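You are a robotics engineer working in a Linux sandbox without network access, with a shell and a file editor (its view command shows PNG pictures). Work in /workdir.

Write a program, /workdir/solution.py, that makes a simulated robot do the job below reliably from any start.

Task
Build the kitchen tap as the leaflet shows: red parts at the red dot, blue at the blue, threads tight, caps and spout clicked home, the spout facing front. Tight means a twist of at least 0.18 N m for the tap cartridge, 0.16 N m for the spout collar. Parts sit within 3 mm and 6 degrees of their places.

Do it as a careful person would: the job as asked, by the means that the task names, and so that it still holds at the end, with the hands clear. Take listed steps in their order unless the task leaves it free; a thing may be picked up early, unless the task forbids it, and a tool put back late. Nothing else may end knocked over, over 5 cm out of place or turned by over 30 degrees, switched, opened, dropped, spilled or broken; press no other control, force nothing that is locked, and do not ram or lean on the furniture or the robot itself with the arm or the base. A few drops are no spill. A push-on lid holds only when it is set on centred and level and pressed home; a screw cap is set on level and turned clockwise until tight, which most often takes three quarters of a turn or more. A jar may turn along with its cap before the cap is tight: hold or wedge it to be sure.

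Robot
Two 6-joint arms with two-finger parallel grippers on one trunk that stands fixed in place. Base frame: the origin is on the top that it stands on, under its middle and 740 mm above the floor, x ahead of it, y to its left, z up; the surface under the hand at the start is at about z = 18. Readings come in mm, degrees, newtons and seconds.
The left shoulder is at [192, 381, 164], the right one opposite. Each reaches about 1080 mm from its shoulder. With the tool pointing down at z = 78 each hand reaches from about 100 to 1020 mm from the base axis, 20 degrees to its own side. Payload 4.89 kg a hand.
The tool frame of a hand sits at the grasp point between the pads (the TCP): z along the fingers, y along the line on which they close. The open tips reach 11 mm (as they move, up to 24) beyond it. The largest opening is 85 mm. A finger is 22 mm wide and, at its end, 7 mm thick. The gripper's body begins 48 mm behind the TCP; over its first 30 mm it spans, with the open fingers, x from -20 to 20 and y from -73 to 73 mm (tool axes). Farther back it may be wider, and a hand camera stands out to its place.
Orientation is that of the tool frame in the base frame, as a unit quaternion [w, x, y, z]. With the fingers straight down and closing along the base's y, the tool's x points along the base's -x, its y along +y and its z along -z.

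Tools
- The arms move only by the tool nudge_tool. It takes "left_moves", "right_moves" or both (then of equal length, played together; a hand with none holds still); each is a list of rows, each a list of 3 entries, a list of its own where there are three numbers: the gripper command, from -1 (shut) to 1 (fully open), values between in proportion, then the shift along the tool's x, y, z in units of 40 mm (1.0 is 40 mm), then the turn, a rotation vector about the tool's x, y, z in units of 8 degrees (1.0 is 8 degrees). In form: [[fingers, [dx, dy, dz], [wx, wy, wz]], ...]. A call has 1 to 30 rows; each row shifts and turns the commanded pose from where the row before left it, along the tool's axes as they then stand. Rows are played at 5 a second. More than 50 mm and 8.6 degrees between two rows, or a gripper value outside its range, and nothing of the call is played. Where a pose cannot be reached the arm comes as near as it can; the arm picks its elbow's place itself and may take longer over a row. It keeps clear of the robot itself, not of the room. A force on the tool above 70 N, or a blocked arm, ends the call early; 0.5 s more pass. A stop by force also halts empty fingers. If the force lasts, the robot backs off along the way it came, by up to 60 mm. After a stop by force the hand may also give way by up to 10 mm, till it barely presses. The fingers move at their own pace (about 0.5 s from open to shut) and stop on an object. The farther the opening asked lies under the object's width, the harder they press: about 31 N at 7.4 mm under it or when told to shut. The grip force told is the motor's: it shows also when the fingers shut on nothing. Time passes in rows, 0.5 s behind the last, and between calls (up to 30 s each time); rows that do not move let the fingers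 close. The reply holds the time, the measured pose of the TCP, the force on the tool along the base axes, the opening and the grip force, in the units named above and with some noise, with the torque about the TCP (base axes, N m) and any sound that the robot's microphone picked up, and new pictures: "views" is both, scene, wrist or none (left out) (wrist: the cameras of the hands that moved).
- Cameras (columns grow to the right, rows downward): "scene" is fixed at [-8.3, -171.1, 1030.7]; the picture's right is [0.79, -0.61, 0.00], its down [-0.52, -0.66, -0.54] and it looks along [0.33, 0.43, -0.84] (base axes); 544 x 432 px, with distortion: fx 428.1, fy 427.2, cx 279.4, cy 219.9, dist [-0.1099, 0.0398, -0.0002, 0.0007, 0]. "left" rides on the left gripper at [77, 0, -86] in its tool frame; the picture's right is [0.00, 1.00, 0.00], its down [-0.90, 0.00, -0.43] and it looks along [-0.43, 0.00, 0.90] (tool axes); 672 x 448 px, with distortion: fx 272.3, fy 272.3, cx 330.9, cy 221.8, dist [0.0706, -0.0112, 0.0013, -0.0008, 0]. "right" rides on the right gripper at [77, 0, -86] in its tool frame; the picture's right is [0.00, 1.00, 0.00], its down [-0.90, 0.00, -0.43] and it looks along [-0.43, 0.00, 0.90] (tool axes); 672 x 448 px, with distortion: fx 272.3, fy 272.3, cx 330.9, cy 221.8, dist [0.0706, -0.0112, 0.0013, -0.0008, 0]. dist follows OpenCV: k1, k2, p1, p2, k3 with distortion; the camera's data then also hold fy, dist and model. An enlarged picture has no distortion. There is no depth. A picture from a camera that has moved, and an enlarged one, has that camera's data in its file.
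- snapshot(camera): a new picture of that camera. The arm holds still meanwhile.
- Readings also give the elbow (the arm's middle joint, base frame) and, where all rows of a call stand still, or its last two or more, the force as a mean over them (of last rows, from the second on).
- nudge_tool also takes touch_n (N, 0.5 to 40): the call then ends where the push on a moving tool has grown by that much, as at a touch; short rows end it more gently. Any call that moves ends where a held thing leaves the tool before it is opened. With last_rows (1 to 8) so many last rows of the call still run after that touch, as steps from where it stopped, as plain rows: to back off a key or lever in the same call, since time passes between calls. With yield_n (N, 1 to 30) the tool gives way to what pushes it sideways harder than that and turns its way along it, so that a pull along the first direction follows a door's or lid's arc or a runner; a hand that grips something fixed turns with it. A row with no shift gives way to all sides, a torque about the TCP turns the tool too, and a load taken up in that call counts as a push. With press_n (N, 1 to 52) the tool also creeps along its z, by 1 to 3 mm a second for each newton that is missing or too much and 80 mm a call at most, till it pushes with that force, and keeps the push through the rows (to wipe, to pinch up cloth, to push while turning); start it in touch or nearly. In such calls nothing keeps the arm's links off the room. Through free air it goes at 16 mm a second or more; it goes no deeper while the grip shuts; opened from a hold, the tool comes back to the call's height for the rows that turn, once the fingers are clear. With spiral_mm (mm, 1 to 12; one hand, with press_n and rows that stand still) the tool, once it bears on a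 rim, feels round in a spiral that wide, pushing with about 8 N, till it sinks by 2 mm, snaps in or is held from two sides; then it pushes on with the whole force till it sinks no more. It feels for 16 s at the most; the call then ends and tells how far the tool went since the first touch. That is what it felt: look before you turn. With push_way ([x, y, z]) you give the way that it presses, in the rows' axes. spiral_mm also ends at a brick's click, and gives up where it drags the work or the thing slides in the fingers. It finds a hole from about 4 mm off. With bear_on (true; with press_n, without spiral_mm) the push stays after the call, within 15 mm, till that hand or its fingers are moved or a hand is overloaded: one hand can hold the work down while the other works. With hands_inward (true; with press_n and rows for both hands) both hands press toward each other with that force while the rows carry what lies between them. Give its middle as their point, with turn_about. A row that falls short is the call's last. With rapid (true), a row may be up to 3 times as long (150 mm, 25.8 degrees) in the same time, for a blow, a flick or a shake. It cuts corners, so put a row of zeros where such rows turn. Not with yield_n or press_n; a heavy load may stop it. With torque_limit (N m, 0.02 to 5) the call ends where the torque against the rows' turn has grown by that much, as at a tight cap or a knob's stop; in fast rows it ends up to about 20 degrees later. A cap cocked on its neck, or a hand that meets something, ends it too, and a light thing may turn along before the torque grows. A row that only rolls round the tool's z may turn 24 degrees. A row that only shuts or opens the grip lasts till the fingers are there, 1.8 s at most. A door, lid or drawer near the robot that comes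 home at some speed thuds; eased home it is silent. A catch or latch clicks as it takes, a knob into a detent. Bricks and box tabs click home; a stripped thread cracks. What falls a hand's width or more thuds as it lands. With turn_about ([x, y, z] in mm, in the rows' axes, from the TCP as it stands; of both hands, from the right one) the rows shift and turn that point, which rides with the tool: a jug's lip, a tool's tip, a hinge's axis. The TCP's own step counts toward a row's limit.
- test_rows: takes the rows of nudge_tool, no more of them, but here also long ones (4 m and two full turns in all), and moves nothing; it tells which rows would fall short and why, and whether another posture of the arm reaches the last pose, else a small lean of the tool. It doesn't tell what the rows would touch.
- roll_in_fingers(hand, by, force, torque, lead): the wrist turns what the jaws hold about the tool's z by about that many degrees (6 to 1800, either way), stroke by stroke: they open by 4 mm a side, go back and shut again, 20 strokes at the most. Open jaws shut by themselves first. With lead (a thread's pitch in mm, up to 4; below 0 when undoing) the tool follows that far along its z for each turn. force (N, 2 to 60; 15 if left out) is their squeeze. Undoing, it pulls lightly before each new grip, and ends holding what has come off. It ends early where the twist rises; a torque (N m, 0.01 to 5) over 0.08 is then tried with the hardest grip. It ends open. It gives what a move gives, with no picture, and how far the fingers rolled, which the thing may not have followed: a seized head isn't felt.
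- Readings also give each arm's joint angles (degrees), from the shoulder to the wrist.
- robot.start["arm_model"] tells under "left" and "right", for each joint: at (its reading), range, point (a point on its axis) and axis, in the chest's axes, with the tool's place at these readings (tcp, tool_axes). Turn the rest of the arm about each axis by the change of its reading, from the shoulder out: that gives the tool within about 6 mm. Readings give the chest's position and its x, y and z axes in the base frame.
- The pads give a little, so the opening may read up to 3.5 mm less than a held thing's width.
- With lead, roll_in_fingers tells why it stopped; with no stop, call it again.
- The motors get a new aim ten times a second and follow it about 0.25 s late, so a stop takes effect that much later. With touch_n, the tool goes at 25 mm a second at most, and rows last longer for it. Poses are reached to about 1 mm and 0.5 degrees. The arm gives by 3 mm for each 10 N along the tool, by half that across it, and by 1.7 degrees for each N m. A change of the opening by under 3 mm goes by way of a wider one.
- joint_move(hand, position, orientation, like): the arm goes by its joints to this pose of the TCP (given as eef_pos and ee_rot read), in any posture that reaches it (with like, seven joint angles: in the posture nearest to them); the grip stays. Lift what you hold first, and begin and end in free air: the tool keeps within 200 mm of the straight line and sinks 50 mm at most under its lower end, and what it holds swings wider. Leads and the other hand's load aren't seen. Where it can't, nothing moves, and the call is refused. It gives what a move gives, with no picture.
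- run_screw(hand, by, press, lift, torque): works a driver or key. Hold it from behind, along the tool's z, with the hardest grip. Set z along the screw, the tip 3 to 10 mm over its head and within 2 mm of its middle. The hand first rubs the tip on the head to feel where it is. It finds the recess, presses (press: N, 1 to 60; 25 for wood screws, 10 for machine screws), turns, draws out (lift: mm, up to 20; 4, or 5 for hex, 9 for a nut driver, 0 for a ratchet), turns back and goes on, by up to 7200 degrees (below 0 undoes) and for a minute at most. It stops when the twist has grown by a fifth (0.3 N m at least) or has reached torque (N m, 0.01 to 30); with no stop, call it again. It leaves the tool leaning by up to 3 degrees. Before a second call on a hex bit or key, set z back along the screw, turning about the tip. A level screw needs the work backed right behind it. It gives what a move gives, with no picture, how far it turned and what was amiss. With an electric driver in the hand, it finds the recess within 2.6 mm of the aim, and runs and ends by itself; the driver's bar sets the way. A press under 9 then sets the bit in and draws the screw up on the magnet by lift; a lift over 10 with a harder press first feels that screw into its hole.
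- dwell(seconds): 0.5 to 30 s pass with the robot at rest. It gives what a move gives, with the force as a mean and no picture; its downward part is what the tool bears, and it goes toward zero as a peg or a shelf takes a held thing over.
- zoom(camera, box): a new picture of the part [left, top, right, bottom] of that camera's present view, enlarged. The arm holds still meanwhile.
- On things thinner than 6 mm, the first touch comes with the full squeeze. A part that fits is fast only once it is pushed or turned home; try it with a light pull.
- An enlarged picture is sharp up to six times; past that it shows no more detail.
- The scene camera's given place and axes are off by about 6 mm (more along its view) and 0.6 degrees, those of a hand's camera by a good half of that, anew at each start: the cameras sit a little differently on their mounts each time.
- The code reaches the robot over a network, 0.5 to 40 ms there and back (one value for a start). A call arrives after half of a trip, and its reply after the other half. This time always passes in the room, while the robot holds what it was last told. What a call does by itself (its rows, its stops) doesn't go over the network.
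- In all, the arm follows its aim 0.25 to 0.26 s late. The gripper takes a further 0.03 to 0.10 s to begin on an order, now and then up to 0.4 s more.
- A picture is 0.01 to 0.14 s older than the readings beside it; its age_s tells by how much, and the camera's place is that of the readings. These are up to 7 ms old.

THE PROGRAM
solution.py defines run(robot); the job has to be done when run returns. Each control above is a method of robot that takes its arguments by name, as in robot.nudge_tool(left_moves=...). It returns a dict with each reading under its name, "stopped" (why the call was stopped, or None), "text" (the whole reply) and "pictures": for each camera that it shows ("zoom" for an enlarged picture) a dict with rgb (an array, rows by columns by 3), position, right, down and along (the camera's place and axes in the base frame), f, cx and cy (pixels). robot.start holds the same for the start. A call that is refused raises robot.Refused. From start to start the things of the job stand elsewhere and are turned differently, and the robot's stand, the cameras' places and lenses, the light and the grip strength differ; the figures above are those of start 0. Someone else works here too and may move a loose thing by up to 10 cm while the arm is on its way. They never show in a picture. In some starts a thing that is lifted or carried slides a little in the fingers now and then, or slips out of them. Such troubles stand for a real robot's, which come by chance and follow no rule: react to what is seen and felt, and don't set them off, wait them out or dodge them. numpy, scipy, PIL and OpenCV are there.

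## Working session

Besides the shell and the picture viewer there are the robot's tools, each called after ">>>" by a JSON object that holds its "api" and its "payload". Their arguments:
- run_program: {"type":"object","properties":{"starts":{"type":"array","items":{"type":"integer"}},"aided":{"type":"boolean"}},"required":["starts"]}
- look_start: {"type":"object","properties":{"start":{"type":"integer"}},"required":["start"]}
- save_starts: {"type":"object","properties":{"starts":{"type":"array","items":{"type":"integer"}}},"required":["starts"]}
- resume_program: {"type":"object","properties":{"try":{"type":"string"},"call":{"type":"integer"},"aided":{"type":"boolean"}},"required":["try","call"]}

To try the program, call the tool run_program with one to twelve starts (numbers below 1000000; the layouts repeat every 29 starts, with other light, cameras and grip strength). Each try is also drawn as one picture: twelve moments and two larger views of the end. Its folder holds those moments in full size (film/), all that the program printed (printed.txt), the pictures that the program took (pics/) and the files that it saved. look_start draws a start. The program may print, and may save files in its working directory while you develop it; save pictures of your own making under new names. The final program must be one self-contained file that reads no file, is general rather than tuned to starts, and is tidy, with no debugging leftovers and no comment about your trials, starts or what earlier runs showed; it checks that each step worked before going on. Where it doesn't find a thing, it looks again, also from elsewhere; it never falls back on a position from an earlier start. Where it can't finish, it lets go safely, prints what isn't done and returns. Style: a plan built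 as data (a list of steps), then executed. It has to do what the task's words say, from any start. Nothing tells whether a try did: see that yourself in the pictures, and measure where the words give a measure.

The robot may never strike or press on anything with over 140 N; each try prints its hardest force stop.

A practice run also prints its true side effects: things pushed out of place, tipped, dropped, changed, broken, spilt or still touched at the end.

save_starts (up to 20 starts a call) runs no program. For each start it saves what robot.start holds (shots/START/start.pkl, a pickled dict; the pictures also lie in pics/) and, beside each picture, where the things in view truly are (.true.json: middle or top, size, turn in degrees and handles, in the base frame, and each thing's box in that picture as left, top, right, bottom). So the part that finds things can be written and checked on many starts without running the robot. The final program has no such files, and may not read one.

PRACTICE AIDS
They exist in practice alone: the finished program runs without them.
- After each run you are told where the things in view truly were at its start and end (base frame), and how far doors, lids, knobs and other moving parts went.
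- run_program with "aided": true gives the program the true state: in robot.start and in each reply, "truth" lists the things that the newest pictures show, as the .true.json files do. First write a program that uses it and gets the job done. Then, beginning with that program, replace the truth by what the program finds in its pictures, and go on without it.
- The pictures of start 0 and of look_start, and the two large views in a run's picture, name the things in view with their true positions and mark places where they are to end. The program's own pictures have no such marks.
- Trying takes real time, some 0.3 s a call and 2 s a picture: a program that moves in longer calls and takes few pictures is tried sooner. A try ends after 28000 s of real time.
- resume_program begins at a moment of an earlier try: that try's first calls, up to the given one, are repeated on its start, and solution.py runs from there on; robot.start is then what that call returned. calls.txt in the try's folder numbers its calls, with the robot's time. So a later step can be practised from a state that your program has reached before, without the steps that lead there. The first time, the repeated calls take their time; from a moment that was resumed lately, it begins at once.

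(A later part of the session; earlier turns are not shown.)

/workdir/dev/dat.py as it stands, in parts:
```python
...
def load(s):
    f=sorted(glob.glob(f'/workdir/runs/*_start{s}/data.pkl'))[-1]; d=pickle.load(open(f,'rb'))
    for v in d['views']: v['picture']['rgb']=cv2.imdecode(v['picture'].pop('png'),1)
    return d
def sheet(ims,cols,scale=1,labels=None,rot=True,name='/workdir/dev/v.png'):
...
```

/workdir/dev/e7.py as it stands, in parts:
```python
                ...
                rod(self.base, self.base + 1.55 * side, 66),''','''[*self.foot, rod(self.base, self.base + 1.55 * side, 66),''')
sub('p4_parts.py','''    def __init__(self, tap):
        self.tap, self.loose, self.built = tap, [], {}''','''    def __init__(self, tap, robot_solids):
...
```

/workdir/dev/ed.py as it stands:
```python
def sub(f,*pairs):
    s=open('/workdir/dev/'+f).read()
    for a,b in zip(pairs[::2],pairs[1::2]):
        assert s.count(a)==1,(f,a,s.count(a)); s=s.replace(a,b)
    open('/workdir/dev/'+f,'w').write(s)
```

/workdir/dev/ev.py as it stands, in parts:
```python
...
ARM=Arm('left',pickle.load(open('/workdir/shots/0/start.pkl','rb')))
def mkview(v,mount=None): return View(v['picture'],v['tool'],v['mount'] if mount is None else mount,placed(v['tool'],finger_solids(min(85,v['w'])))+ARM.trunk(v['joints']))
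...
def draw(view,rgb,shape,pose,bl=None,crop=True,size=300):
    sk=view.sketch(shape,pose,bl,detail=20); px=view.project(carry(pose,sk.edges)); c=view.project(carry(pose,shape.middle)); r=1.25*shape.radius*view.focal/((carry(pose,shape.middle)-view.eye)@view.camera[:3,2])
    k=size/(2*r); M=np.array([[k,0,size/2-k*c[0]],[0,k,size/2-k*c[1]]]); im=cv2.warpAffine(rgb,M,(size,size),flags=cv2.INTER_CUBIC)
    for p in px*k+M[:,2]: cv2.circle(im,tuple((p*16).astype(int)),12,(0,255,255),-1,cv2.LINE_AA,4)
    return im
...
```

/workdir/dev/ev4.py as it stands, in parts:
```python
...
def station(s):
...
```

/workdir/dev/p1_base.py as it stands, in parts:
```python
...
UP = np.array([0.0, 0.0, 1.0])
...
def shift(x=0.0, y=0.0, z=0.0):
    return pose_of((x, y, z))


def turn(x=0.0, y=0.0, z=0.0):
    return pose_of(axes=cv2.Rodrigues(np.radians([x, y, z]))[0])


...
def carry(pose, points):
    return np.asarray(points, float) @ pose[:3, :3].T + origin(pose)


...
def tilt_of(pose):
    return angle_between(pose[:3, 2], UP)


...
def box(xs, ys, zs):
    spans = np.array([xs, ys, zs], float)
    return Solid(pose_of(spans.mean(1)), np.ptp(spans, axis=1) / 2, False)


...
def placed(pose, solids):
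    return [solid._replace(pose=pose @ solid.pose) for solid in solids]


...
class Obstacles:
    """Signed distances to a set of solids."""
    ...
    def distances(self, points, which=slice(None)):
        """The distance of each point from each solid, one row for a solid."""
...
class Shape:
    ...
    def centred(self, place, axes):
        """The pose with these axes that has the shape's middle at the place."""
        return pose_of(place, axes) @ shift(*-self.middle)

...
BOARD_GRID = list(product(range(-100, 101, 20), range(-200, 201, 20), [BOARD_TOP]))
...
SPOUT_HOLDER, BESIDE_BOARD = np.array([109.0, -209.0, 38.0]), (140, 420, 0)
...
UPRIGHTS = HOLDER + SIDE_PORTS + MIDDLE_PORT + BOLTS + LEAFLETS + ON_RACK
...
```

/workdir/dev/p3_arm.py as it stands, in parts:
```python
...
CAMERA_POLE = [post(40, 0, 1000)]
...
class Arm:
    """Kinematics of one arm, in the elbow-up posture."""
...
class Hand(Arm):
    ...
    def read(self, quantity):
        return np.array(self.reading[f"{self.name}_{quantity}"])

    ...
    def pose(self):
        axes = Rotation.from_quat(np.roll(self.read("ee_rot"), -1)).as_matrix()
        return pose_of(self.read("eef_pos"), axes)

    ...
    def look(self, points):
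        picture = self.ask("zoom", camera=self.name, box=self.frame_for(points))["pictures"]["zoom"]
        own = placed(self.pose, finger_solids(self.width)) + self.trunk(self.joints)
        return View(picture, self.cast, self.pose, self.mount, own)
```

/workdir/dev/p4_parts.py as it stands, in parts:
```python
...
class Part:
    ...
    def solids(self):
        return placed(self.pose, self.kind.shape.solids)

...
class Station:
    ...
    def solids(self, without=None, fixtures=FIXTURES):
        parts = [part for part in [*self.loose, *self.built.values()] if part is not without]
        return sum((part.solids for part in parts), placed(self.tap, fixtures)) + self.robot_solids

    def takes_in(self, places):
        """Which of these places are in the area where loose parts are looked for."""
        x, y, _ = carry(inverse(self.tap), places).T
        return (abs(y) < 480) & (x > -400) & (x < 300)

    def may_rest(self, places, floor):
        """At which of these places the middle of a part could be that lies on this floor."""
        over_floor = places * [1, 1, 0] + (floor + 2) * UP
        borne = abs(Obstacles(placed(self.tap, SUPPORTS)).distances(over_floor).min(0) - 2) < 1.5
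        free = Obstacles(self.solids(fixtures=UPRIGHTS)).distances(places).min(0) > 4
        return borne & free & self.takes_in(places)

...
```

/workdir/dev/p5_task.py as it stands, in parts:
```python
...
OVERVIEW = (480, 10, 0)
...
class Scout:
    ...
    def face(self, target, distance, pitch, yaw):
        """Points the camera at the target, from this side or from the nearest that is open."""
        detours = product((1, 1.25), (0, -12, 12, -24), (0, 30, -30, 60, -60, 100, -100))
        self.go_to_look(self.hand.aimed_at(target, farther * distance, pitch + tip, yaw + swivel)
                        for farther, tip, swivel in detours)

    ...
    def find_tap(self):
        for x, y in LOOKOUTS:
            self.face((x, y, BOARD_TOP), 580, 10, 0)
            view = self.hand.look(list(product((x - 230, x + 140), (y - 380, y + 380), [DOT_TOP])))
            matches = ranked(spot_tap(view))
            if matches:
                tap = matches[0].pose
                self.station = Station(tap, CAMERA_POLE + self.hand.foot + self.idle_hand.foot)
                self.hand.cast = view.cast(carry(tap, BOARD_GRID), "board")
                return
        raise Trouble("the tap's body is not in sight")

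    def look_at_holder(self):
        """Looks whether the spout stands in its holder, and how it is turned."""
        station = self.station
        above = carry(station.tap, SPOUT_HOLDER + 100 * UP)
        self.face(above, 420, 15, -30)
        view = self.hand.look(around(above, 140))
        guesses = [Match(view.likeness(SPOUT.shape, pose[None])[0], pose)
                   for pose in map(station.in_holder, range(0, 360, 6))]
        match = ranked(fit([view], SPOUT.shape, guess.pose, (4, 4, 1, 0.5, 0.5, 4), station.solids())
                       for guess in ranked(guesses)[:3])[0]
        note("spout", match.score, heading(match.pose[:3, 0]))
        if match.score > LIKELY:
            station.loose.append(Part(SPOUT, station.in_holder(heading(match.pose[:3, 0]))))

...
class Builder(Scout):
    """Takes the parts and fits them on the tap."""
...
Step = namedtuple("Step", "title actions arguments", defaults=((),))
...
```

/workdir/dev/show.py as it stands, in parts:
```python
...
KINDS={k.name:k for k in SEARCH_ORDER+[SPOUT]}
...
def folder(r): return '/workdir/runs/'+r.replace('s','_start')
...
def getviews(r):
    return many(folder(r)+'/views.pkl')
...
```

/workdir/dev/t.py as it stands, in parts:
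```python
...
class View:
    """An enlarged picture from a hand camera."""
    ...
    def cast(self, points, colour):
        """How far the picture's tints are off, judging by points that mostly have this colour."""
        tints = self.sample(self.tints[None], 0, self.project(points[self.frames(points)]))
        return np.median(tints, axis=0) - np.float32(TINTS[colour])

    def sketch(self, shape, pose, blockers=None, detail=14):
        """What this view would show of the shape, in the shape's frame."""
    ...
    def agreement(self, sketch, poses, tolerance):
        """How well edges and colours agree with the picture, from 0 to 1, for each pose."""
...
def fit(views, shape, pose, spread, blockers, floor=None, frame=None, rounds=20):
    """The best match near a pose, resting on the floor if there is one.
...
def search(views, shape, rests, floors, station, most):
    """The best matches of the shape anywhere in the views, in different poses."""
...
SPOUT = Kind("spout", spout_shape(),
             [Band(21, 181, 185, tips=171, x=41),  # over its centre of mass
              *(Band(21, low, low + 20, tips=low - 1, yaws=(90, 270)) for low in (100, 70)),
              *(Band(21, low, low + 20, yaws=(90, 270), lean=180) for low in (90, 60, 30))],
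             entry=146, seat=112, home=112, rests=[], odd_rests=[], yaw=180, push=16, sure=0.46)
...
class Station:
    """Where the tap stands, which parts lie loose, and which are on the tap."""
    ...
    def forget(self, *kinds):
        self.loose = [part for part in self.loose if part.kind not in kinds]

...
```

```bash
cd /workdir/dev; sed -n 330,660p p5_task.py; cat wrap.py; cat mk.sh
```

```text
        fitting = [band for band in kind.bands if band.tips is not None]

        def direct(pose):
            return target.seats and list(planner.grasps(Part(kind, pose), fitting, [target]))

        moves, spare = tee(planner.grasps(part, kind.bands, self.station.asides(part)))
        helpful = (grasp for grasp in moves if direct(grasp.target.seats[0]))
        return next(chain(direct(part.pose), helpful, spare), None)

    def make_way(self, part):
        """Picks up, to lay it aside, this part with the other hand or the part most in its way."""
        if norm((part.middle - self.hand.base)[:2]) < LEAST_REACH:
            self.use_hand(self.idle_hand.name)
            self.calibrate()
            return self.take(part.kind, part.middle, ASIDE)
        others = [other for other in self.station.loose if other.kind not in (WASHER, SPOUT)
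                  and 0 < norm(other.middle - part.middle) < HOVER]
        if not others:
            raise Trouble("there is no way to take it")
        nearest = min(others, key=lambda other: norm(other.middle - part.middle))
        return self.take(nearest.kind, nearest.middle, ASIDE)

    def take(self, kind, near, target):
        """Picks up a part of this kind for the target, or else what is in its way."""
        hand, looked = self.hand, False
        part, views = self.find(kind, near)
        for _ in range(12):
            grasp = self.plan_taking(part, target)
            if not grasp and target is ASIDE:
                raise Trouble("there is no way to take what lies beside it")
            if not grasp:
                return self.make_way(part)
            hand.opening, hover = grasp.opening, grasp.tool @ shift(z=-HOVER)
            note("grasp", grasp.cost, grasp.band.width, grasp.opening, 180 - tilt_of(grasp.tool), 180 - tilt_of(inverse(part.pose) @ grasp.tool), grasp.target is target)
            if looked and alike(hand.aim, hover, 12) and hand.reaches([grasp.tool]):
                break
            if self.go_before(grasp.tool, hover):
                looked = True
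                if not self.measure(part, [*views, hand.look(part.surroundings(15))]):
                    raise Trouble("it is no longer where it was")
        else:
            raise Trouble("it is out of reach")
        if abs(hand.width - grasp.opening) > 2:
            hand.set_opening(grasp.opening)
        self.come_in(grasp.tool, grasp.tool[:3, 2])
        self.grip(grasp.tool, grasp.band)
        off = origin(inverse(hand.pose) @ grasp.tool) * [1, 0, 1]
        hand.slide(shift(z=PLUG_LENGTH + 12 if kind is SPOUT else 18) @ hand.aim, touch=20)
        self.held = Load(kind, shift(*off) @ inverse(grasp.tool) @ part.pose, grasp.target)
        self.station.loose.remove(part)

    def check_hold(self):
        """Looks whether the part has slid or swung between the fingers."""
        hand, part = self.hand, self.carried()
        shape, views = part.kind.shape, [hand.look(part.surroundings(15))]
        pads, sight = hand.pose @ shift(z=tip_reach(hand.width) - 6), part.middle - views[0].eye

        def refit(pose, way, slide, drift, swing):
            sway, frame = 30 / shape.radius, pads @ turn(y=heading((way @ pads[:3, :3])[[2, 0]]))
            spread = (drift, 0.3, slide, sway / 3, sway * swing + 0.5, 0.5)
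            return fit(views, shape, pose, spread, [], frame=frame)

        def moved(match):
            return carry(match.pose @ inverse(part.pose), origin(pads)) - origin(pads)

        firm, sunk = refit(part.pose, sight, 0.1, 0.8, 1), refit(part.pose, UP, 4, 0.2, 3)
        has_sunk = -moved(sunk)[2] > max(2, shape.radius / 20) and sunk.score > firm.score - 0.01
        match = loose = sunk if has_sunk else firm
        for far in (4, 10, 4, 2):
            loose = ranked([loose, refit(loose.pose, sight, far, far, far)])[0]
        note("in hand", part.kind.name, firm.score, moved(firm), sunk.score, moved(sunk), loose.score, moved(loose), tilt_of(inverse(part.pose) @ loose.pose))
        aside = norm(np.cross(moved(loose) - has_sunk * moved(sunk), unit(sight)))
        if loose.score > match.score + 0.1 or aside > 2.5:
            match = loose
        note("  chose", "firm" if match is firm else "sunk" if match is sunk else "loose")
        if not hand.gripping or match.score < LIKELY:
            raise Trouble("it is not to be seen between the fingers")
        self.held.pose = inverse(hand.pose) @ match.pose

    def plan_putting(self):
        """The pose of the tool for putting the held part down: aside, if not on its target."""
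        held, planner = self.held, self.planner()
        for held.target in chain([held.target], self.station.asides(self.carried())):
            tool = planner.placing(held.target, held.pose, self.hand.width).tool
            if tool is not None:
                return tool
        raise Trouble("there is no way to put it down")

    def bring_over(self):
        """Carries the held part to just above its target, and gives the pose to go down to."""
        hand, looked = self.hand, False
        for _ in range(12):
            tool = self.plan_putting()
            entry = shift(z=self.held.target.rise + 3) @ tool
            if looked and alike(hand.aim, shift(z=17) @ entry, 3):
                hand.settle(entry)
                return tool
            if self.go_before(tool, shift(z=17) @ entry):
                looked = True
                self.check_hold()
        raise Trouble("it cannot be brought to its place")

    def put_down(self):
        """Pushes the held part on its target, feeling round for the way in if need be."""
        hand, tool = self.hand, self.bring_over()
        kind, port = self.held.kind, self.held.target.port
        force = kind.push if port else LIGHT_PUSH

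        def excess():
            return hand.pose[2, 3] - tool[2, 3]

        note("over", origin(self.carried().pose) - origin(self.held.target.seats[0]), 180 - tilt_of(hand.pose))
        hand.clicked = False
        hand.press(force, excess())
        note("pressed", excess(), hand.clicked, hand.read("ft_force"))
        if port and excess() > SLACK and not hand.clicked:
            hand.creep(-UP, force, spiral_mm=3)
            hand.press(force, excess())
            note("spiral", excess(), hand.clicked, hand.read("ft_force"))
        if excess() > 2 * SLACK and not hand.clicked:
            raise Trouble("it stopped short of its seat")
        if port and excess() < -4 * SLACK and not hand.clicked:
            raise Trouble("it missed its seat")
        if port:
            self.station.built[kind, port] = self.carried()
        else:
            self.station.loose.append(Part(kind, self.carried().pose))
            self.upset.add(kind)
        self.held = None

    def let_go(self):
        if self.hand.gripping:
            self.hand.set_opening(self.hand.width + RELEASE_PLAY)

    def back_off(self):
        """Lifts the hand. It lets go of what it does not carry, and gives up a load that sticks."""
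        hand, load = self.hand, self.held
        hand.aim, self.held = hand.pose, None
        if load:
            hand.slide(shift(z=HOVER) @ hand.aim, touch=20)
            self.held = load
        else:
            self.let_go()
            free = hand.aim @ shift(z=-PAD_LENGTH)
            above = hand.raised(free, hand.aim[2, 3] + HOVER)
            hand.follow(straight(hand.aim, free, stride=10) + straight(free, above))

    def reach_down(self, part, seats, opening):
        """Brings the open fingers straight down round a part on the tap, as if it had these poses."""
        hand, band = self.hand, part.kind.bands[0]
        held = inverse(shift(band.x, 0, band.tips + tip_reach(band.width)) @ DOWN)
        target = Target(seats, ledge=part.kind.ledge)
        tool = self.planner(without=part).placing(target, held, band.width).tool
        self.let_go()
        if tool is None or not alike(hand.pose, tool, 4):
            self.back_off()
            hand.opening = opening
            if tool is None or not self.go_before(tool, shift(z=HOVER) @ tool):
                raise Trouble("it is out of reach")
            self.come_in(tool, -UP)
        return tool

    def regrip(self, kind, port):
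        """Takes hold of a part that sits on the tap."""
        part, band = self.station.built[kind, port], kind.bands[0]
        seat = origin(self.station.on_port(port, np.clip(part.pose[2, 3], kind.home, kind.seat)))
        seats = [pose_of(seat, turn(z=heading(part.pose[:3, 0]) + yaw)) for yaw in kind.turns]
        self.grip(self.reach_down(part, seats, band.width + GRASP_PLAY), band)

    def centre(self, washer, port):
        """Slides a washer from the port's rim into its recess by closing the fingers round it."""
        seat, width = self.station.on_port(port, WASHER.seat), WASHER.bands[0].width
        off = (washer.middle - origin(seat))[:2]
        seats = [pose_of(origin(seat), turn(z=heading(off) + side)) for side in (-90, 90)]
        self.hand.settle(self.reach_down(washer, seats, width + GRASP_PLAY + 2 * norm(off)))
        for play in (2 * norm(off) + 4, 1, RELEASE_PLAY):
            self.hand.set_opening(width + play)
            note("centre", self.hand.width, self.hand.read("grip_force"), self.hand.read("ft_force"))

    def set_on(self, kind, port):
        """Fetches a part and pushes it on its port, by way of the board if it has to."""
        if kind is WASHER and self.station.askew(kind, port):
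            return self.centre(self.station.askew(kind, port)[0], port)
        for _ in range(4):
            if (kind, port) in self.station.built:
                return
            if not self.held:
                self.use_hand("left")
                target = self.station.target(kind, port)
                self.take(kind, origin(target.seats[0]), target)
            self.put_down()
            if (kind, port) not in self.station.built:
                self.back_off()
        raise Trouble("it cannot be taken in a way that fits")

    def tighten(self, kind, port):
        hand, part = self.hand, self.station.built[kind, port]
        self.regrip(kind, port)
        hand.press(kind.push)
        for _ in range(4):
            before = hand.pose[2, 3]
            tight = hand.roll(*kind.thread)
            part.pose = shift(z=hand.pose[2, 3] - before) @ part.pose
            note("rolled", tight, part.pose[2, 3], hand.reading.get("fingers rolled"), hand.reading["stopped"])
            if tight:
                return
        raise Trouble("it does not become tight")

    def click_home(self, kind, port):
        """Presses harder if no click was heard yet; if there still is none, tries a light pull."""
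        hand = self.hand
        if not hand.clicked:
            self.regrip(kind, port)
            hand.press(2 * kind.push)
            note("pressed harder", hand.clicked)
        if not hand.clicked and hand.creep(UP, LIGHT_PUSH, rows=4) > SLACK:
            raise Trouble("it does not click home")

    def inspect(self, kind, port):
        """Steps back, looks whether the part is home, and turns it if it points the wrong way."""
        hand, station = self.hand, self.station
        for _ in range(3):
            if hand.opening < FULL_OPENING:
                self.back_off()
            part, home = self.examine(kind, port), station.on_port(port, kind.home)
            if (kind, port) not in station.built or abs(part.pose[2, 3] - kind.home) > SLACK:
                raise Trouble("it does not sit right")
            yaw = heading((inverse(home) @ part.pose)[:3, 0])
            part.pose = home @ turn(z=yaw)
            twist = wrapped(kind.yaw - yaw, kind.shape.period) if kind.shape.period else 0
            if abs(twist) < SLACK_ANGLE:
                return
            self.regrip(kind, port)
            hand.slide(home @ turn(z=twist) @ inverse(home) @ hand.aim, touch=15)
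            part.pose = home @ turn(z=yaw + twist)
            hand.press(kind.push)
        raise Trouble("it cannot be turned the right way")

    def withdraw(self):
        self.face(carry(self.station.tap, (0, 0, PORT_TOP)), *OVERVIEW)

    def recover(self, kind=None, port=None):
        """Brings the hand into the open after a failure, and looks how things stand now."""
        hand = self.hand
        hand.act("dwell", seconds=1)
        hand.aim = hand.pose
        if not hand.gripping:
            self.held = None
        among_parts = hand.opening < FULL_OPENING and hand.pose[2, 3] < CLEAR_HEIGHT
        if among_parts or (hand.gripping and not self.held):
            self.back_off()
        if kind and not self.held:
            self.upset.add(kind)
            if not self.examine(kind, port):
                self.station.forget(kind)

    def give_up(self):
        """Lays aside what the hand holds, and lifts the hand."""
        with suppress(Trouble):
            self.recover()
            if self.held:
                self.held.target = ASIDE
                self.put_down()
        with suppress(Trouble):
            if self.held:
                self.hand.press(LIGHT_PUSH, self.carried().bottom)
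            self.held = None
            self.back_off()


def note(*words):
    pass


# ---------------------------------------------------------------------------------------------
# The plan
# ---------------------------------------------------------------------------------------------

Step = namedtuple("Step", "title actions arguments", defaults=((),))


def fitting(kind, port, *fastening):
    actions = [Builder.set_on, *fastening, Builder.inspect]
    return Step(f"fit the {kind.name} at the {port} port", actions, (kind, port))


SIDES = ("red", "blue")
PLAN = [
    Step("park the idle hand", [Builder.use_hand]),
    Step("find the tap's body", [Builder.find_tap, Builder.look_at_holder, Builder.calibrate]),
    *[fitting(WASHER, side) for side in SIDES],
    *[fitting(CARTRIDGE[side], side, Builder.tighten) for side in SIDES],
    *[fitting(SHROUD, side) for side in SIDES],
    *[fitting(HANDLE, side) for side in SIDES],
    *[fitting(CAP[side], side, Builder.click_home) for side in SIDES],
    fitting(COLLAR, "middle", Builder.tighten),
    fitting(SPOUT, "middle", Builder.click_home),
    *[Step(f"check the {side} handle", [Builder.inspect], (HANDLE, side)) for side in SIDES],
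    Step("take the hand away", [Builder.withdraw]),
]
ATTEMPTS, REPEATS = 7, 3  # how often a step may fail in all, and in the same way


def carry_out(builder, step):
    """Tries the step until it works, and tells whether it did."""
    builder.start_afresh()
    troubles = Counter()
    while troubles.total() < ATTEMPTS and REPEATS not in troubles.values():
        try:
            note("==", step.title)
            if troubles:
                builder.recover(*step.arguments)
            for action in step.actions:
                action(builder, *step.arguments)
            return True
        except Trouble as trouble:
            troubles[str(trouble)] += 1
            print(f"Attempt {troubles.total()} to {step.title}: {trouble}")
            note("TROUBLE", trouble)
    return False


def run(robot):
    builder = Builder(robot, {step.arguments for step in PLAN if step.arguments})
    for number, step in enumerate(PLAN):
        if not carry_out(builder, step):
            builder.give_up()
            print("Not done:", "; ".join(step.title for step in PLAN[number:]))
            return
    print("The tap is built.")


# ---- development wrapper ----
import pickle as _pk, time as _tm, traceback as _tb
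_run = run
_S = {'clock': 0, 'n': 0, 'pics': 0}
def _f(w):
    if isinstance(w, np.ndarray): return str(np.round(w, 2).tolist()).replace(' ', '')
    if isinstance(w, (float, np.floating)): return '%.2f' % w
    return str(w)
def note(*words):
    with open('log.txt', 'a') as f: f.write('%d %.0f p%d ' % (_S['n'], _S['clock'], _S['pics'] - 1) + ' '.join(map(_f, words)) + '\n')
_ask, _look = Hand.ask, Hand.look
def _ask2(self, tool, **a):
    _S['n'] += 1
    try: r = _ask(self, tool, **a)
    except Trouble as e: note('REFUSED', tool, e); raise
    _S['clock'] = r.get('clock', _S['clock']); h = self.name
    extra = [l for l in r['text'].split('\n') if not l.startswith(('left', 'right', 'chest', 'clock', 'stops so far'))]
    with open('trace.txt', 'a') as f:
        f.write('%d %.1f %s %s ' % (_S['n'], _S['clock'], tool, {k: (len(v) if 'moves' in k else v) for k, v in a.items() if k not in ('like', 'orientation', 'hand', 'position', 'push_way', 'camera', 'box')}) + ' '.join(str(r.get(h + '_' + k, '')).replace(' ', '') for k in ('eef_pos', 'ft_force', 'wrist_torque', 'width', 'grip_force', 'joint angles')) + ' ' + (str(extra)[:400] if tool != 'zoom' else '') + '\n')
    if tool == 'test_rows' and 'short' in r['text']: note('short', r['text'][:200].replace('\n', ' '))
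    if 'heard' in r['text']: note([l for l in extra if 'heard' in l])
    if tool == 'zoom': _S['last'] = r
    return r
def _look2(self, points):
    v = _look(self, points); r = _S.pop('last'); p = dict(r['pictures']['zoom']); p['png'] = cv2.imencode('.png', p.pop('rgb'))[1]
    with open('views.pkl', 'ab') as f: _pk.dump(dict(picture=p, tool=v.tool, mount=self.mount, w=self.width, joints=self.joints, truth=r.get('truth'), n=_S['n']), f)
    _S['pics'] += 1
    return v
Hand.ask, Hand.look = _ask2, _look2
_fit = fit
def fit(views, shape, pose, spread, blockers, *a, **k):
    m = _fit(views, shape, pose, spread, blockers, *a, **k)
    name = [q.name for q in SEARCH_ORDER + [SPOUT] if q.shape is shape]
    if name and k.get('rounds') != 12:
        with open('fits.pkl', 'ab') as f: _pk.dump(dict(pic=_S['pics'] - 1, nviews=len(views), kind=name[0], prior=pose, spread=spread, score=m.score, pose=m.pose), f)
    return m
def run(robot):
    t0 = _tm.process_time()
    try: _run(robot)
    finally: print('clock', _S['clock'], 'calls', _S['n'], 'pics', _S['pics'], 'cpu', round(_tm.process_time() - t0))
cd /workdir/dev; cat p1_base.py p2_vision.py p3_arm.py p4_*.py p5_*.py > t.py; cat t.py wrap.py $1 > ../solution.py
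```

```bash
cd /workdir/dev; cat > e8.py <<'EOF'
from ed import sub
sub('p4_parts.py', "placed(self.tap, fixtures)) + self.robot_solids", "placed(self.tap, fixtures))",
"        free = Obstacles(self.solids(fixtures=UPRIGHTS)).distances(places).min(0) > 4\n",
"        taken = Obstacles(self.solids(fixtures=UPRIGHTS) + self.robot_solids)\n",
"        return borne & free & self.takes_in(places)", "        return borne & (taken.distances(places).min(0) > 4) & self.takes_in(places)")
EOF
python3 e8.py; sh mk.sh; cat ed.py; echo ----; cat ev.py; echo ----; cat d4.py; echo ----; cat sp2.py; echo ----; cat ev4.py; echo ----; cat fk.py; echo ---; cat show.py
```

```text
def sub(f,*pairs):
    s=open('/workdir/dev/'+f).read()
    for a,b in zip(pairs[::2],pairs[1::2]):
        assert s.count(a)==1,(f,a,s.count(a)); s=s.replace(a,b)
    open('/workdir/dev/'+f,'w').write(s)
----
import sys; sys.path.insert(0,'/workdir/dev')
from t import *
from dat import *
import time,pickle
np.set_printoptions(precision=2,suppress=True,linewidth=200)
def fingers(w):
    h,tip=w/2,tip_reach(w)
    return [b for s in(-1,1) for b in(box((-11,11),(s*h,s*(h+7)),(tip-10,tip)),box((-11,11),(s*h,s*(h+14)),(tip-38,tip-7)),box((-20,20),(s*(h-2),s*(h+36)),(-70,tip-36)))]
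ARM=Arm('left',pickle.load(open('/workdir/shots/0/start.pkl','rb')))
def mkview(v,mount=None): return View(v['picture'],v['tool'],v['mount'] if mount is None else mount,placed(v['tool'],finger_solids(min(85,v['w'])))+ARM.trunk(v['joints']))
def calibrate(d):
    V=[v for v in d['views'] if v['tag'] in('find','cal')]
    m0=V[0]['mount']; tap0=spot_tap(mkview(V[0])); mount,tap=m0,tap0; S=[]; sc=[]
    for v in V:
        view=mkview(v,mount)
        for shape,place in LANDMARKS:
            m=fit([view],shape,tap@shift(*place),(3,3,5,0,0,0),placed(tap,DECK+SIDE_PORTS+MIDDLE_PORT[:1]),axes=along(view.eye,carry(tap,place))[:3,:3]); sc.append(m.score)
            if m.score>.7: S.append((view,place,view.project(origin(m.pose))))
        mount,tap,miss=solve_mount(S,m0,tap0)
    return mount,tap,miss,np.array(sc),m0
def draw(view,rgb,shape,pose,bl=None,crop=True,size=300):
    sk=view.sketch(shape,pose,bl,detail=20); px=view.project(carry(pose,sk.edges)); c=view.project(carry(pose,shape.middle)); r=1.25*shape.radius*view.focal/((carry(pose,shape.middle)-view.eye)@view.camera[:3,2])
    k=size/(2*r); M=np.array([[k,0,size/2-k*c[0]],[0,k,size/2-k*c[1]]]); im=cv2.warpAffine(rgb,M,(size,size),flags=cv2.INTER_CUBIC)
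    for p in px*k+M[:,2]: cv2.circle(im,tuple((p*16).astype(int)),12,(0,255,255),-1,cv2.LINE_AA,4)
    return im
if __name__=='__main__':
    C={}
    for s in [1,2,3,5,6,7,8,10,11,13,20,23,26,28]:
        d=load(s); t0=time.time(); mount,tap,miss,sc,m0=calibrate(d); e=inverse(m0)@mount; C[s]=mount,tap
        print(s,origin(tap),round(heading(tap[:3,0]),2),origin(e),turn_vector(e),miss.max().round(2),len(miss),sc[2::3],round(time.time()-t0,1))
    pickle.dump(C,open('/workdir/dev/calib.pkl','wb'))
----
from show import *
from fk import builder
import re
def tap(r):
    m=re.search(r'calibrated.*\[(.*)\] (\S+)',open(folder(r)+'/log.txt').read()); return Station(shift(*eval(m.group(1)))@turn(z=float(m.group(2))))
if __name__=='__main__':
  ims=[];lab=[]
  for r,k in (('025s18',144),('026s88',81),('025s27',94),('025s27',99),('025s16',110),('026s97',67)):
    m=re.search(r'p%d study (\w+ cap) \S+ \S+ (\S+)'%k,open(folder(r)+'/log.txt').read()); kind=KINDS[m[1]]; B=builder(tap(r)); B.upset.add(kind)
    G=[getview(r,q) for q in (k-2,k-1,k)]; B.face=lambda *a:0; B.hand.look=lambda *a:G[0][1]; B.look_round=lambda *a:[G[1][1],G[2][1]]
    sys.modules['t'].note=lambda *w:print(r,*[np.round(x,2) if not isinstance(x,(str,type(None))) else x for x in w])
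    p=Part(kind,kind.shape.centred(eval(m[2]),turn())); B.study(p)
    if len(ims)<6:
        for v,V in G: ims.append(draw(V,v['picture']['rgb'],kind.shape,p.pose,[],size=200)); lab.append(r)
  sheet(ims,6,1,lab)
----
from show import *
from fk import builder
import re
ims=[];lab=[]
for r,k,j,ks in (('024s1',31,0,(36,37)),('024s7',36,1,(43,44))):
    L=open(folder(r)+'/log.txt').read(); m=re.search(r'calibrated.*\[(.*)\] (\S+)',L); st=Station(shift(*eval(m.group(1)))@turn(z=float(m.group(2)))); B=builder(st)
    G=[getview(r,q) for q in (k,*ks)]; B.look_round=lambda *a:[g[1] for g in G[1:]]; place=spots(G[0][1],'brass',BOARD_TOP)[j]; t0=time.time()
    print(crossing([g[1] for g in G],'brass',place)); m=B.trace_spout(G[0][1],place); print(r,m.score,Part(SPOUT,m.pose).middle,time.time()-t0,[t for t in G[0][0]['truth'] if t['name'].endswith('spout')])
    from mc import stage
    st2,p,port=stage(int(r[4:]),'spout',0); p.pose=m.pose; B=builder(st2); print(B.measure(p,[g[1] for g in G]))
    for _ in range(2):
        t0=time.time(); tg=st2.target(SPOUT,port); g=B.plan_taking(p,tg); print(g and (g.cost,g.band.low,g.band.tips,180-tilt_of(g.tool),g.target is tg,len(g.target.seats)),time.time()-t0)
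        if not g: break
        p.pose=g.target.seats[0]
    for v,V in G: ims.append(draw(V,v['picture']['rgb'],SPOUT.shape,m.pose,[],size=400)); lab.append(r)
sheet(ims,3,1,lab)
----
from fk import *
L=pickle.load(open('layouts.pkl','rb'))
def station(s):
    l=L[s]; off=round([t for t in l if t['name']=='tap spout'][0]['centre'][1]+11,-1); st=Station(shift(348,240+off))
    for t in l:
        k=t['name'].split()[-1]; col='red' if t['centre'][1]>240+off else 'blue'
        kind=dict(cartridge=CARTRIDGE[col],shroud=SHROUD,handle=HANDLE,cap=CAP[col],collar=COLLAR).get(k)
        if not kind: continue
        R=turn(z=t['yaw'])@turn(y=t['tilt'])
        if t['tilt']>2:
            c=[p for (ss,n),v in SV.items() if ss==s for sc,p in v[:1] if k[:4] in n and norm(carry(p,kind.shape.middle)-t['centre'])<6]
            if k=='cartridge' and c: R=pose_of(axes=c[0])
            elif k!='cartridge':
                peg=min((carry(st.tap,(*p,30)) for p in SMALL_PEGS),key=lambda p:norm(p-t['centre'])); a=heading(t['centre']-peg); R=turn(z=a)@turn(y=t['tilt'])@turn(z=t['yaw']-a)
        st.loose.append(Part(kind,shift(*t['centre'])@R@shift(*-kind.shape.middle)))
    for p in WASHER_PEGS: st.loose.append(Part(WASHER,st.tap@shift(*p,35)))
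    st.loose.append(Part(SPOUT,st.tap@shift(*SPOUT_HOLDER)@turn(z=-40)@turn(y=2.3)))
    return st
SV={**pickle.load(open('sv1.pkl','rb')),**pickle.load(open('sv7.pkl','rb'))}
if __name__=='__main__':
  for s in (list(map(int,sys.argv[1:])) or range(29)):
    st=station(s); o=''; T=time.time()
    for nm in('washer','cartridge','shroud','handle','cap','collar','spout'):
        ps=sorted([p for p in st.loose if p.kind.name.endswith(nm)],key=lambda p:-p.middle[1])
        for p,port in zip(ps,('red','blue') if nm not in('collar','spout') else ('middle',)):
            k=p.kind; t0=time.time(); B=builder(st); pl=B.planner(p); tg=st.target(k,port)
            try:
                g=B.plan_taking(p,tg); o+=' ASIDE'*(g.target is not tg); ln=180-tilt_of(inverse(p.pose)@g.tool)
                if ln>25 or g.band is not k.bands[0]: o+=f" {nm[:4]}(r{norm((p.middle-ARM.base)[:2]):.0f} c{g.cost:.0f} w{g.band.width} {time.time()-t0:.0f}s b{ln:.0f} t{180-tilt_of(g.tool):.0f} p{g.opening-g.band.width:.0f} g{ARM.gap(g.tool,hand_balls(g.opening),pl.obstacles):.1f})"
            except Trouble as e: o+=f' {nm}:NONE{p.middle.round()}'
            st.loose.remove(p); p.pose=st.on_port(port,k.home)@turn(z=k.yaw); st.built[k,port]=p
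    print(s,round(time.time()-T),o,flush=True)
----
from ev import *
class FR:
    class Refused(Exception): pass
    def __init__(s,n): s.start=pickle.load(open(f'/workdir/shots/{n}/start.pkl','rb'))
def put(h,pose):
    h.aim=pose; j=h.joints_for(pose); h.reading=dict(h.reading); n=h.name
    h.reading.update({n+'_eef_pos':origin(pose),n+'_ee_rot':np.roll(Rotation.from_matrix(pose[:3,:3]).as_quat(),1),n+'_joint angles':np.insert(j,2,0),n+'_width':h.opening})
Hand.reaches=lambda s,p:True
Hand.follow=lambda s,p,**k:put(s,p[-1])
def builder(st,n=0):
    B=Builder(FR(n),set()); B.use_hand(); B.station=st; return B
---
from ev import *
import glob
KINDS={k.name:k for k in SEARCH_ORDER+[SPOUT]}
def many(f):
    o=[]
    with open(f,'rb') as h:
        while True:
            try: o.append(pickle.load(h))
            except EOFError: return o
def folder(r): return '/workdir/runs/'+r.replace('s','_start')
@cache
def getviews(r):
    return many(folder(r)+'/views.pkl')
def getview(r,k,mount=None):
    v=dict(getviews(r)[k]); v['picture']=dict(v['picture']); v['picture']['rgb']=cv2.imdecode(v['picture']['png'],1); return v,mkview(v,mount)
if __name__=='__main__':
    ims=[];lab=[];raw=sys.argv[1]=='raw'
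    for a in sys.argv[1+raw:]:
        r,ks=a.split(':')
        for k in map(int,ks.split(',')):
            v,V=getview(r,k)
            if raw: ims.append(v['picture']['rgb']); lab.append(f'{r} {k}'); continue
            F=[f for f in many(folder(r)+'/fits.pkl') if f['pic']==k]
            for tag,f,p in [('prior',F[0],F[0]['prior'])]+[('%.2f'%f['score'],f,f['pose']) for f in F[-2:]]:
                ims.append(draw(V,v['picture']['rgb'],KINDS[f['kind']].shape,p,[],size=400)); lab.append(f'{r} {k} {tag}')
    sheet(ims,2 if raw and len(ims)<5 else 3,(.9 if len(ims)<5 else .62) if raw else 1,lab)
```

```bash
cd /workdir/dev; cat d5.py; cat > e9.py <<'EOF'
from ed import sub
sub('p5_task.py', """                tap = matches[0].pose
                self.station = Station(tap, CAMERA_POLE + self.hand.foot + self.idle_hand.foot)
                self.hand.cast = view.cast(carry(tap, BOARD_GRID), "board")
                return
""", """                robot_solids = CAMERA_POLE + self.hand.foot + self.idle_hand.foot
                self.station = Station(matches[0].pose, robot_solids)
                return
""",
"""    def look_at_holder(self):
""", """    def balance_colours(self):
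        \"\"\"Finds the colour cast of the hand's camera, judging by the board.\"\"\"
        board = carry(self.station.tap, BOARD_GRID)
        self.face(board.mean(0), *OVERVIEW)
        self.hand.cast += self.hand.look(board).cast(board, "board")

    def look_at_holder(self):
""",
"""            self.calibrate()
""", """            self.balance_colours()
            self.calibrate()
""",
"""    Step("find the tap's body", [Builder.find_tap, Builder.look_at_holder, Builder.calibrate]),
""", """    Step("find the tap's body", [Builder.find_tap, Builder.balance_colours]),
    Step("calibrate the camera", [Builder.look_at_holder, Builder.calibrate]),
""",
"""        station = self.station
        above = carry(station.tap, SPOUT_HOLDER + 100 * UP)
""", """        station = self.station
        station.forget(SPOUT)
        above = carry(station.tap, SPOUT_HOLDER + 100 * UP)
""")
sub('ev.py', "def mkview(v,mount=None): return View(v['picture'],v['tool']", "def mkview(v,mount=None): return View(v['picture'],v.get('cast',0),v['tool']",
"def calibrate(d):", "_St=Station\nRS=CAMERA_POLE+ARM.foot+Arm('right',pickle.load(open('/workdir/shots/0/start.pkl','rb'))).foot\ndef Station(tap): return _St(tap,RS)\ndef calibrate(d):")
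sub('wrap.py', "mount=self.mount,", "mount=self.mount, cast=self.cast,")
sub('show.py', "def getview(r,k,mount=None):\n    v=dict(getviews(r)[k]);", """import re
def tap_of(r):
    m=re.search(r'calibrated.*\\[(.*)\\] (\\S+)',open(folder(r)+'/log.txt').read()); return shift(*eval(m.group(1)))@turn(z=float(m.group(2)))
@cache
def cast_of(r):
    v=dict(getviews(r)[0]); v['picture']=dict(v['picture']); v['picture']['rgb']=cv2.imdecode(v['picture']['png'],1); return mkview(v).cast(carry(tap_of(r),BOARD_GRID),'board')
def getview(r,k,mount=None):
    v=dict(getviews(r)[k])
    if 'cast' not in v: v['cast']=cast_of(r)
    pass;""")
EOF
python3 e9.py; sh mk.sh; cat > d6.py <<'EOF'
from show import *
for f in sorted(glob.glob('/workdir/runs/026_*')):
    r=f.split('/')[-1].replace('_start','s'); print(r,cast_of(r))
EOF
OMP_NUM_THREADS=1 python3 d6.py; OMP_NUM_THREADS=1 python3 d4.py
```

```text
from d4 import *
def tint(v,V,P):
    px=V.project(P).astype(int); c=np.log(cv2.GaussianBlur(v['picture']['rgb'].astype(np.float32),(0,0),1)[px[:,1],px[:,0]]+8); return np.median(np.c_[c[:,0]-c[:,1],c[:,2]-c[:,1],np.exp(c[:,1])],0).round(2)
for d in sorted(glob.glob('/workdir/runs/02[36]*')):
    r=d.split('/')[-1].replace('_start','s'); st=tap(r); v,V=getview(r,0)
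    print(r,tint(v,V,carry(st.tap,list(product(range(-130,100,20),range(-200,200,20),[26])))[:][V.frames(carry(st.tap,list(product(range(-130,100,20),range(-200,200,20),[26]))))]),end=' | '); getviews.cache_clear()
r='026s93'; st=tap(r); v,V=getview(r,75); pose=shift(269.8,331.6,26)
print('\ncollar',tint(v,V,carry(pose,np.array([16,18])@half_planes(16,3))),V.agreement(V.sketch(COLLAR.shape,pose),pose[None],2).T,V.likeness(COLLAR.shape,pose[None]))
lp=likely_pixels(V,COLLAR.shape); print(norm(lp-V.project(carry(pose,(0,0,9))),axis=1).min(), st.may_rest(carry(pose,[(0,0,9)]),26.))
026s103 [ 0.02 -0.02]
026s108 [-0. -0.]
026s112 [0.01 0.  ]
026s115 [ 0.02 -0.01]
026s88 [-0.05  0.04]
026s89 [-0.   -0.05]
026s93 [ 0.06 -0.03]
026s95 [-0.01  0.01]
026s96 [-0.01  0.01]
026s97 [ 0.03 -0.01]
026s98 [-0.    0.02]
026s99 [0.01 0.02]
025s18 study blue cap 0.85 0.8 [115.06 160.9   10.31] 2.95
025s18 measure blue cap 0.85 [114.98 160.82  10.2 ] 3.78 0.0
026s88 study blue cap 0.87 0.82 [329.45 217.98  36.24] 3.29
026s88 measure blue cap 0.87 [329.48 217.98  36.2 ] 3.23 26.0
025s27 study red cap 0.82 0.79 [ 57.65 608.83   9.92] 91.2
025s27 measure red cap 0.82 [ 57.64 608.82   9.93] 90.56 0.0
025s27 study red cap 0.92 0.74 [328.16  40.09  34.01] 1.37
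025s27 measure red cap 0.92 [328.17  40.08  34.1 ] 1.28 26.0
025s16 study blue cap 0.88 0.7 [237.97 125.31  34.02] 1.56
025s16 measure blue cap 0.87 [237.92 125.28  34.19] 0.45 26.0
026s97 study blue cap 0.92 0.74 [399.91 286.78  34.68] 2.56
026s97 measure blue cap 0.92 [399.86 286.73  34.71] 2.22 26.0
```

```bash
cd /workdir/dev; cat > d7.py <<'EOF'
from show import *
ims=[];lab=[]
for r,k,flip in (('025s18',144,180),('026s88',81,180),('026s97',67,0)):
    m=re.search(r'p%d study (\w+ cap) \S+ \S+ (\S+)'%k,open(folder(r)+'/log.txt').read()); kind=KINDS[m[1]]; sh=kind.shape
    G=[getview(r,q) for q in (k-2,k-1,k)]; Vs=[g[1] for g in G]
    ms=[fit(Vs,sh,sh.centred(eval(m[2]),turn(y=f)),sh.spread/2,[]) for f in (flip,180-flip)]
    for q in ms: print(r,q.score,tilt_of(q.pose),[V.agreement(V.sketch(sh,q.pose),q.pose[None],.6)[:,0] for V in Vs],[len(V.sketch(sh,q.pose).edges) for V in Vs])
    for v,V in G:
        ims.append(draw(V,v['picture']['rgb'],sh,ms[0].pose,[],size=240)); lab.append(r)
    for v,V in G:
        ims.append(draw(V,v['picture']['rgb'],sh,ms[0].pose,[box((-1e4,1e4),(-1e4,1e4),(-1e4,1e4))],size=240)); lab.append(r)
sheet(ims,6,1,lab)
EOF
OMP_NUM_THREADS=1 python3 d7.py
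```

```text
025s18 0.7870977871536446 176.80517605726763 [array([0.85, 1.  ]), array([0.74, 0.86]), array([0.77, 0.93])] [312, 372, 362]
025s18 0.843939526902644 2.6381788328166764 [array([0.82, 1.  ]), array([0.86, 0.8 ]), array([0.85, 1.  ])] [237, 253, 236]
026s88 0.8204498943074686 176.4331635347183 [array([0.87, 1.  ]), array([0.82, 0.75]), array([0.78, 0.67])] [324, 346, 358]
026s88 0.8658203988182166 2.5435936916488444 [array([0.84, 1.  ]), array([0.88, 0.81]), array([0.88, 0.71])] [237, 250, 252]
026s97 0.9195383022895051 1.9532595189502109 [array([0.95, 0.98]), array([0.92, 0.83]), array([0.89, 0.8 ])] [208, 254, 252]
026s97 0.7390828972359662 178.97777631427005 [array([0.73, 0.98]), array([0.73, 0.83]), array([0.76, 0.78])] [262, 357, 357]
```

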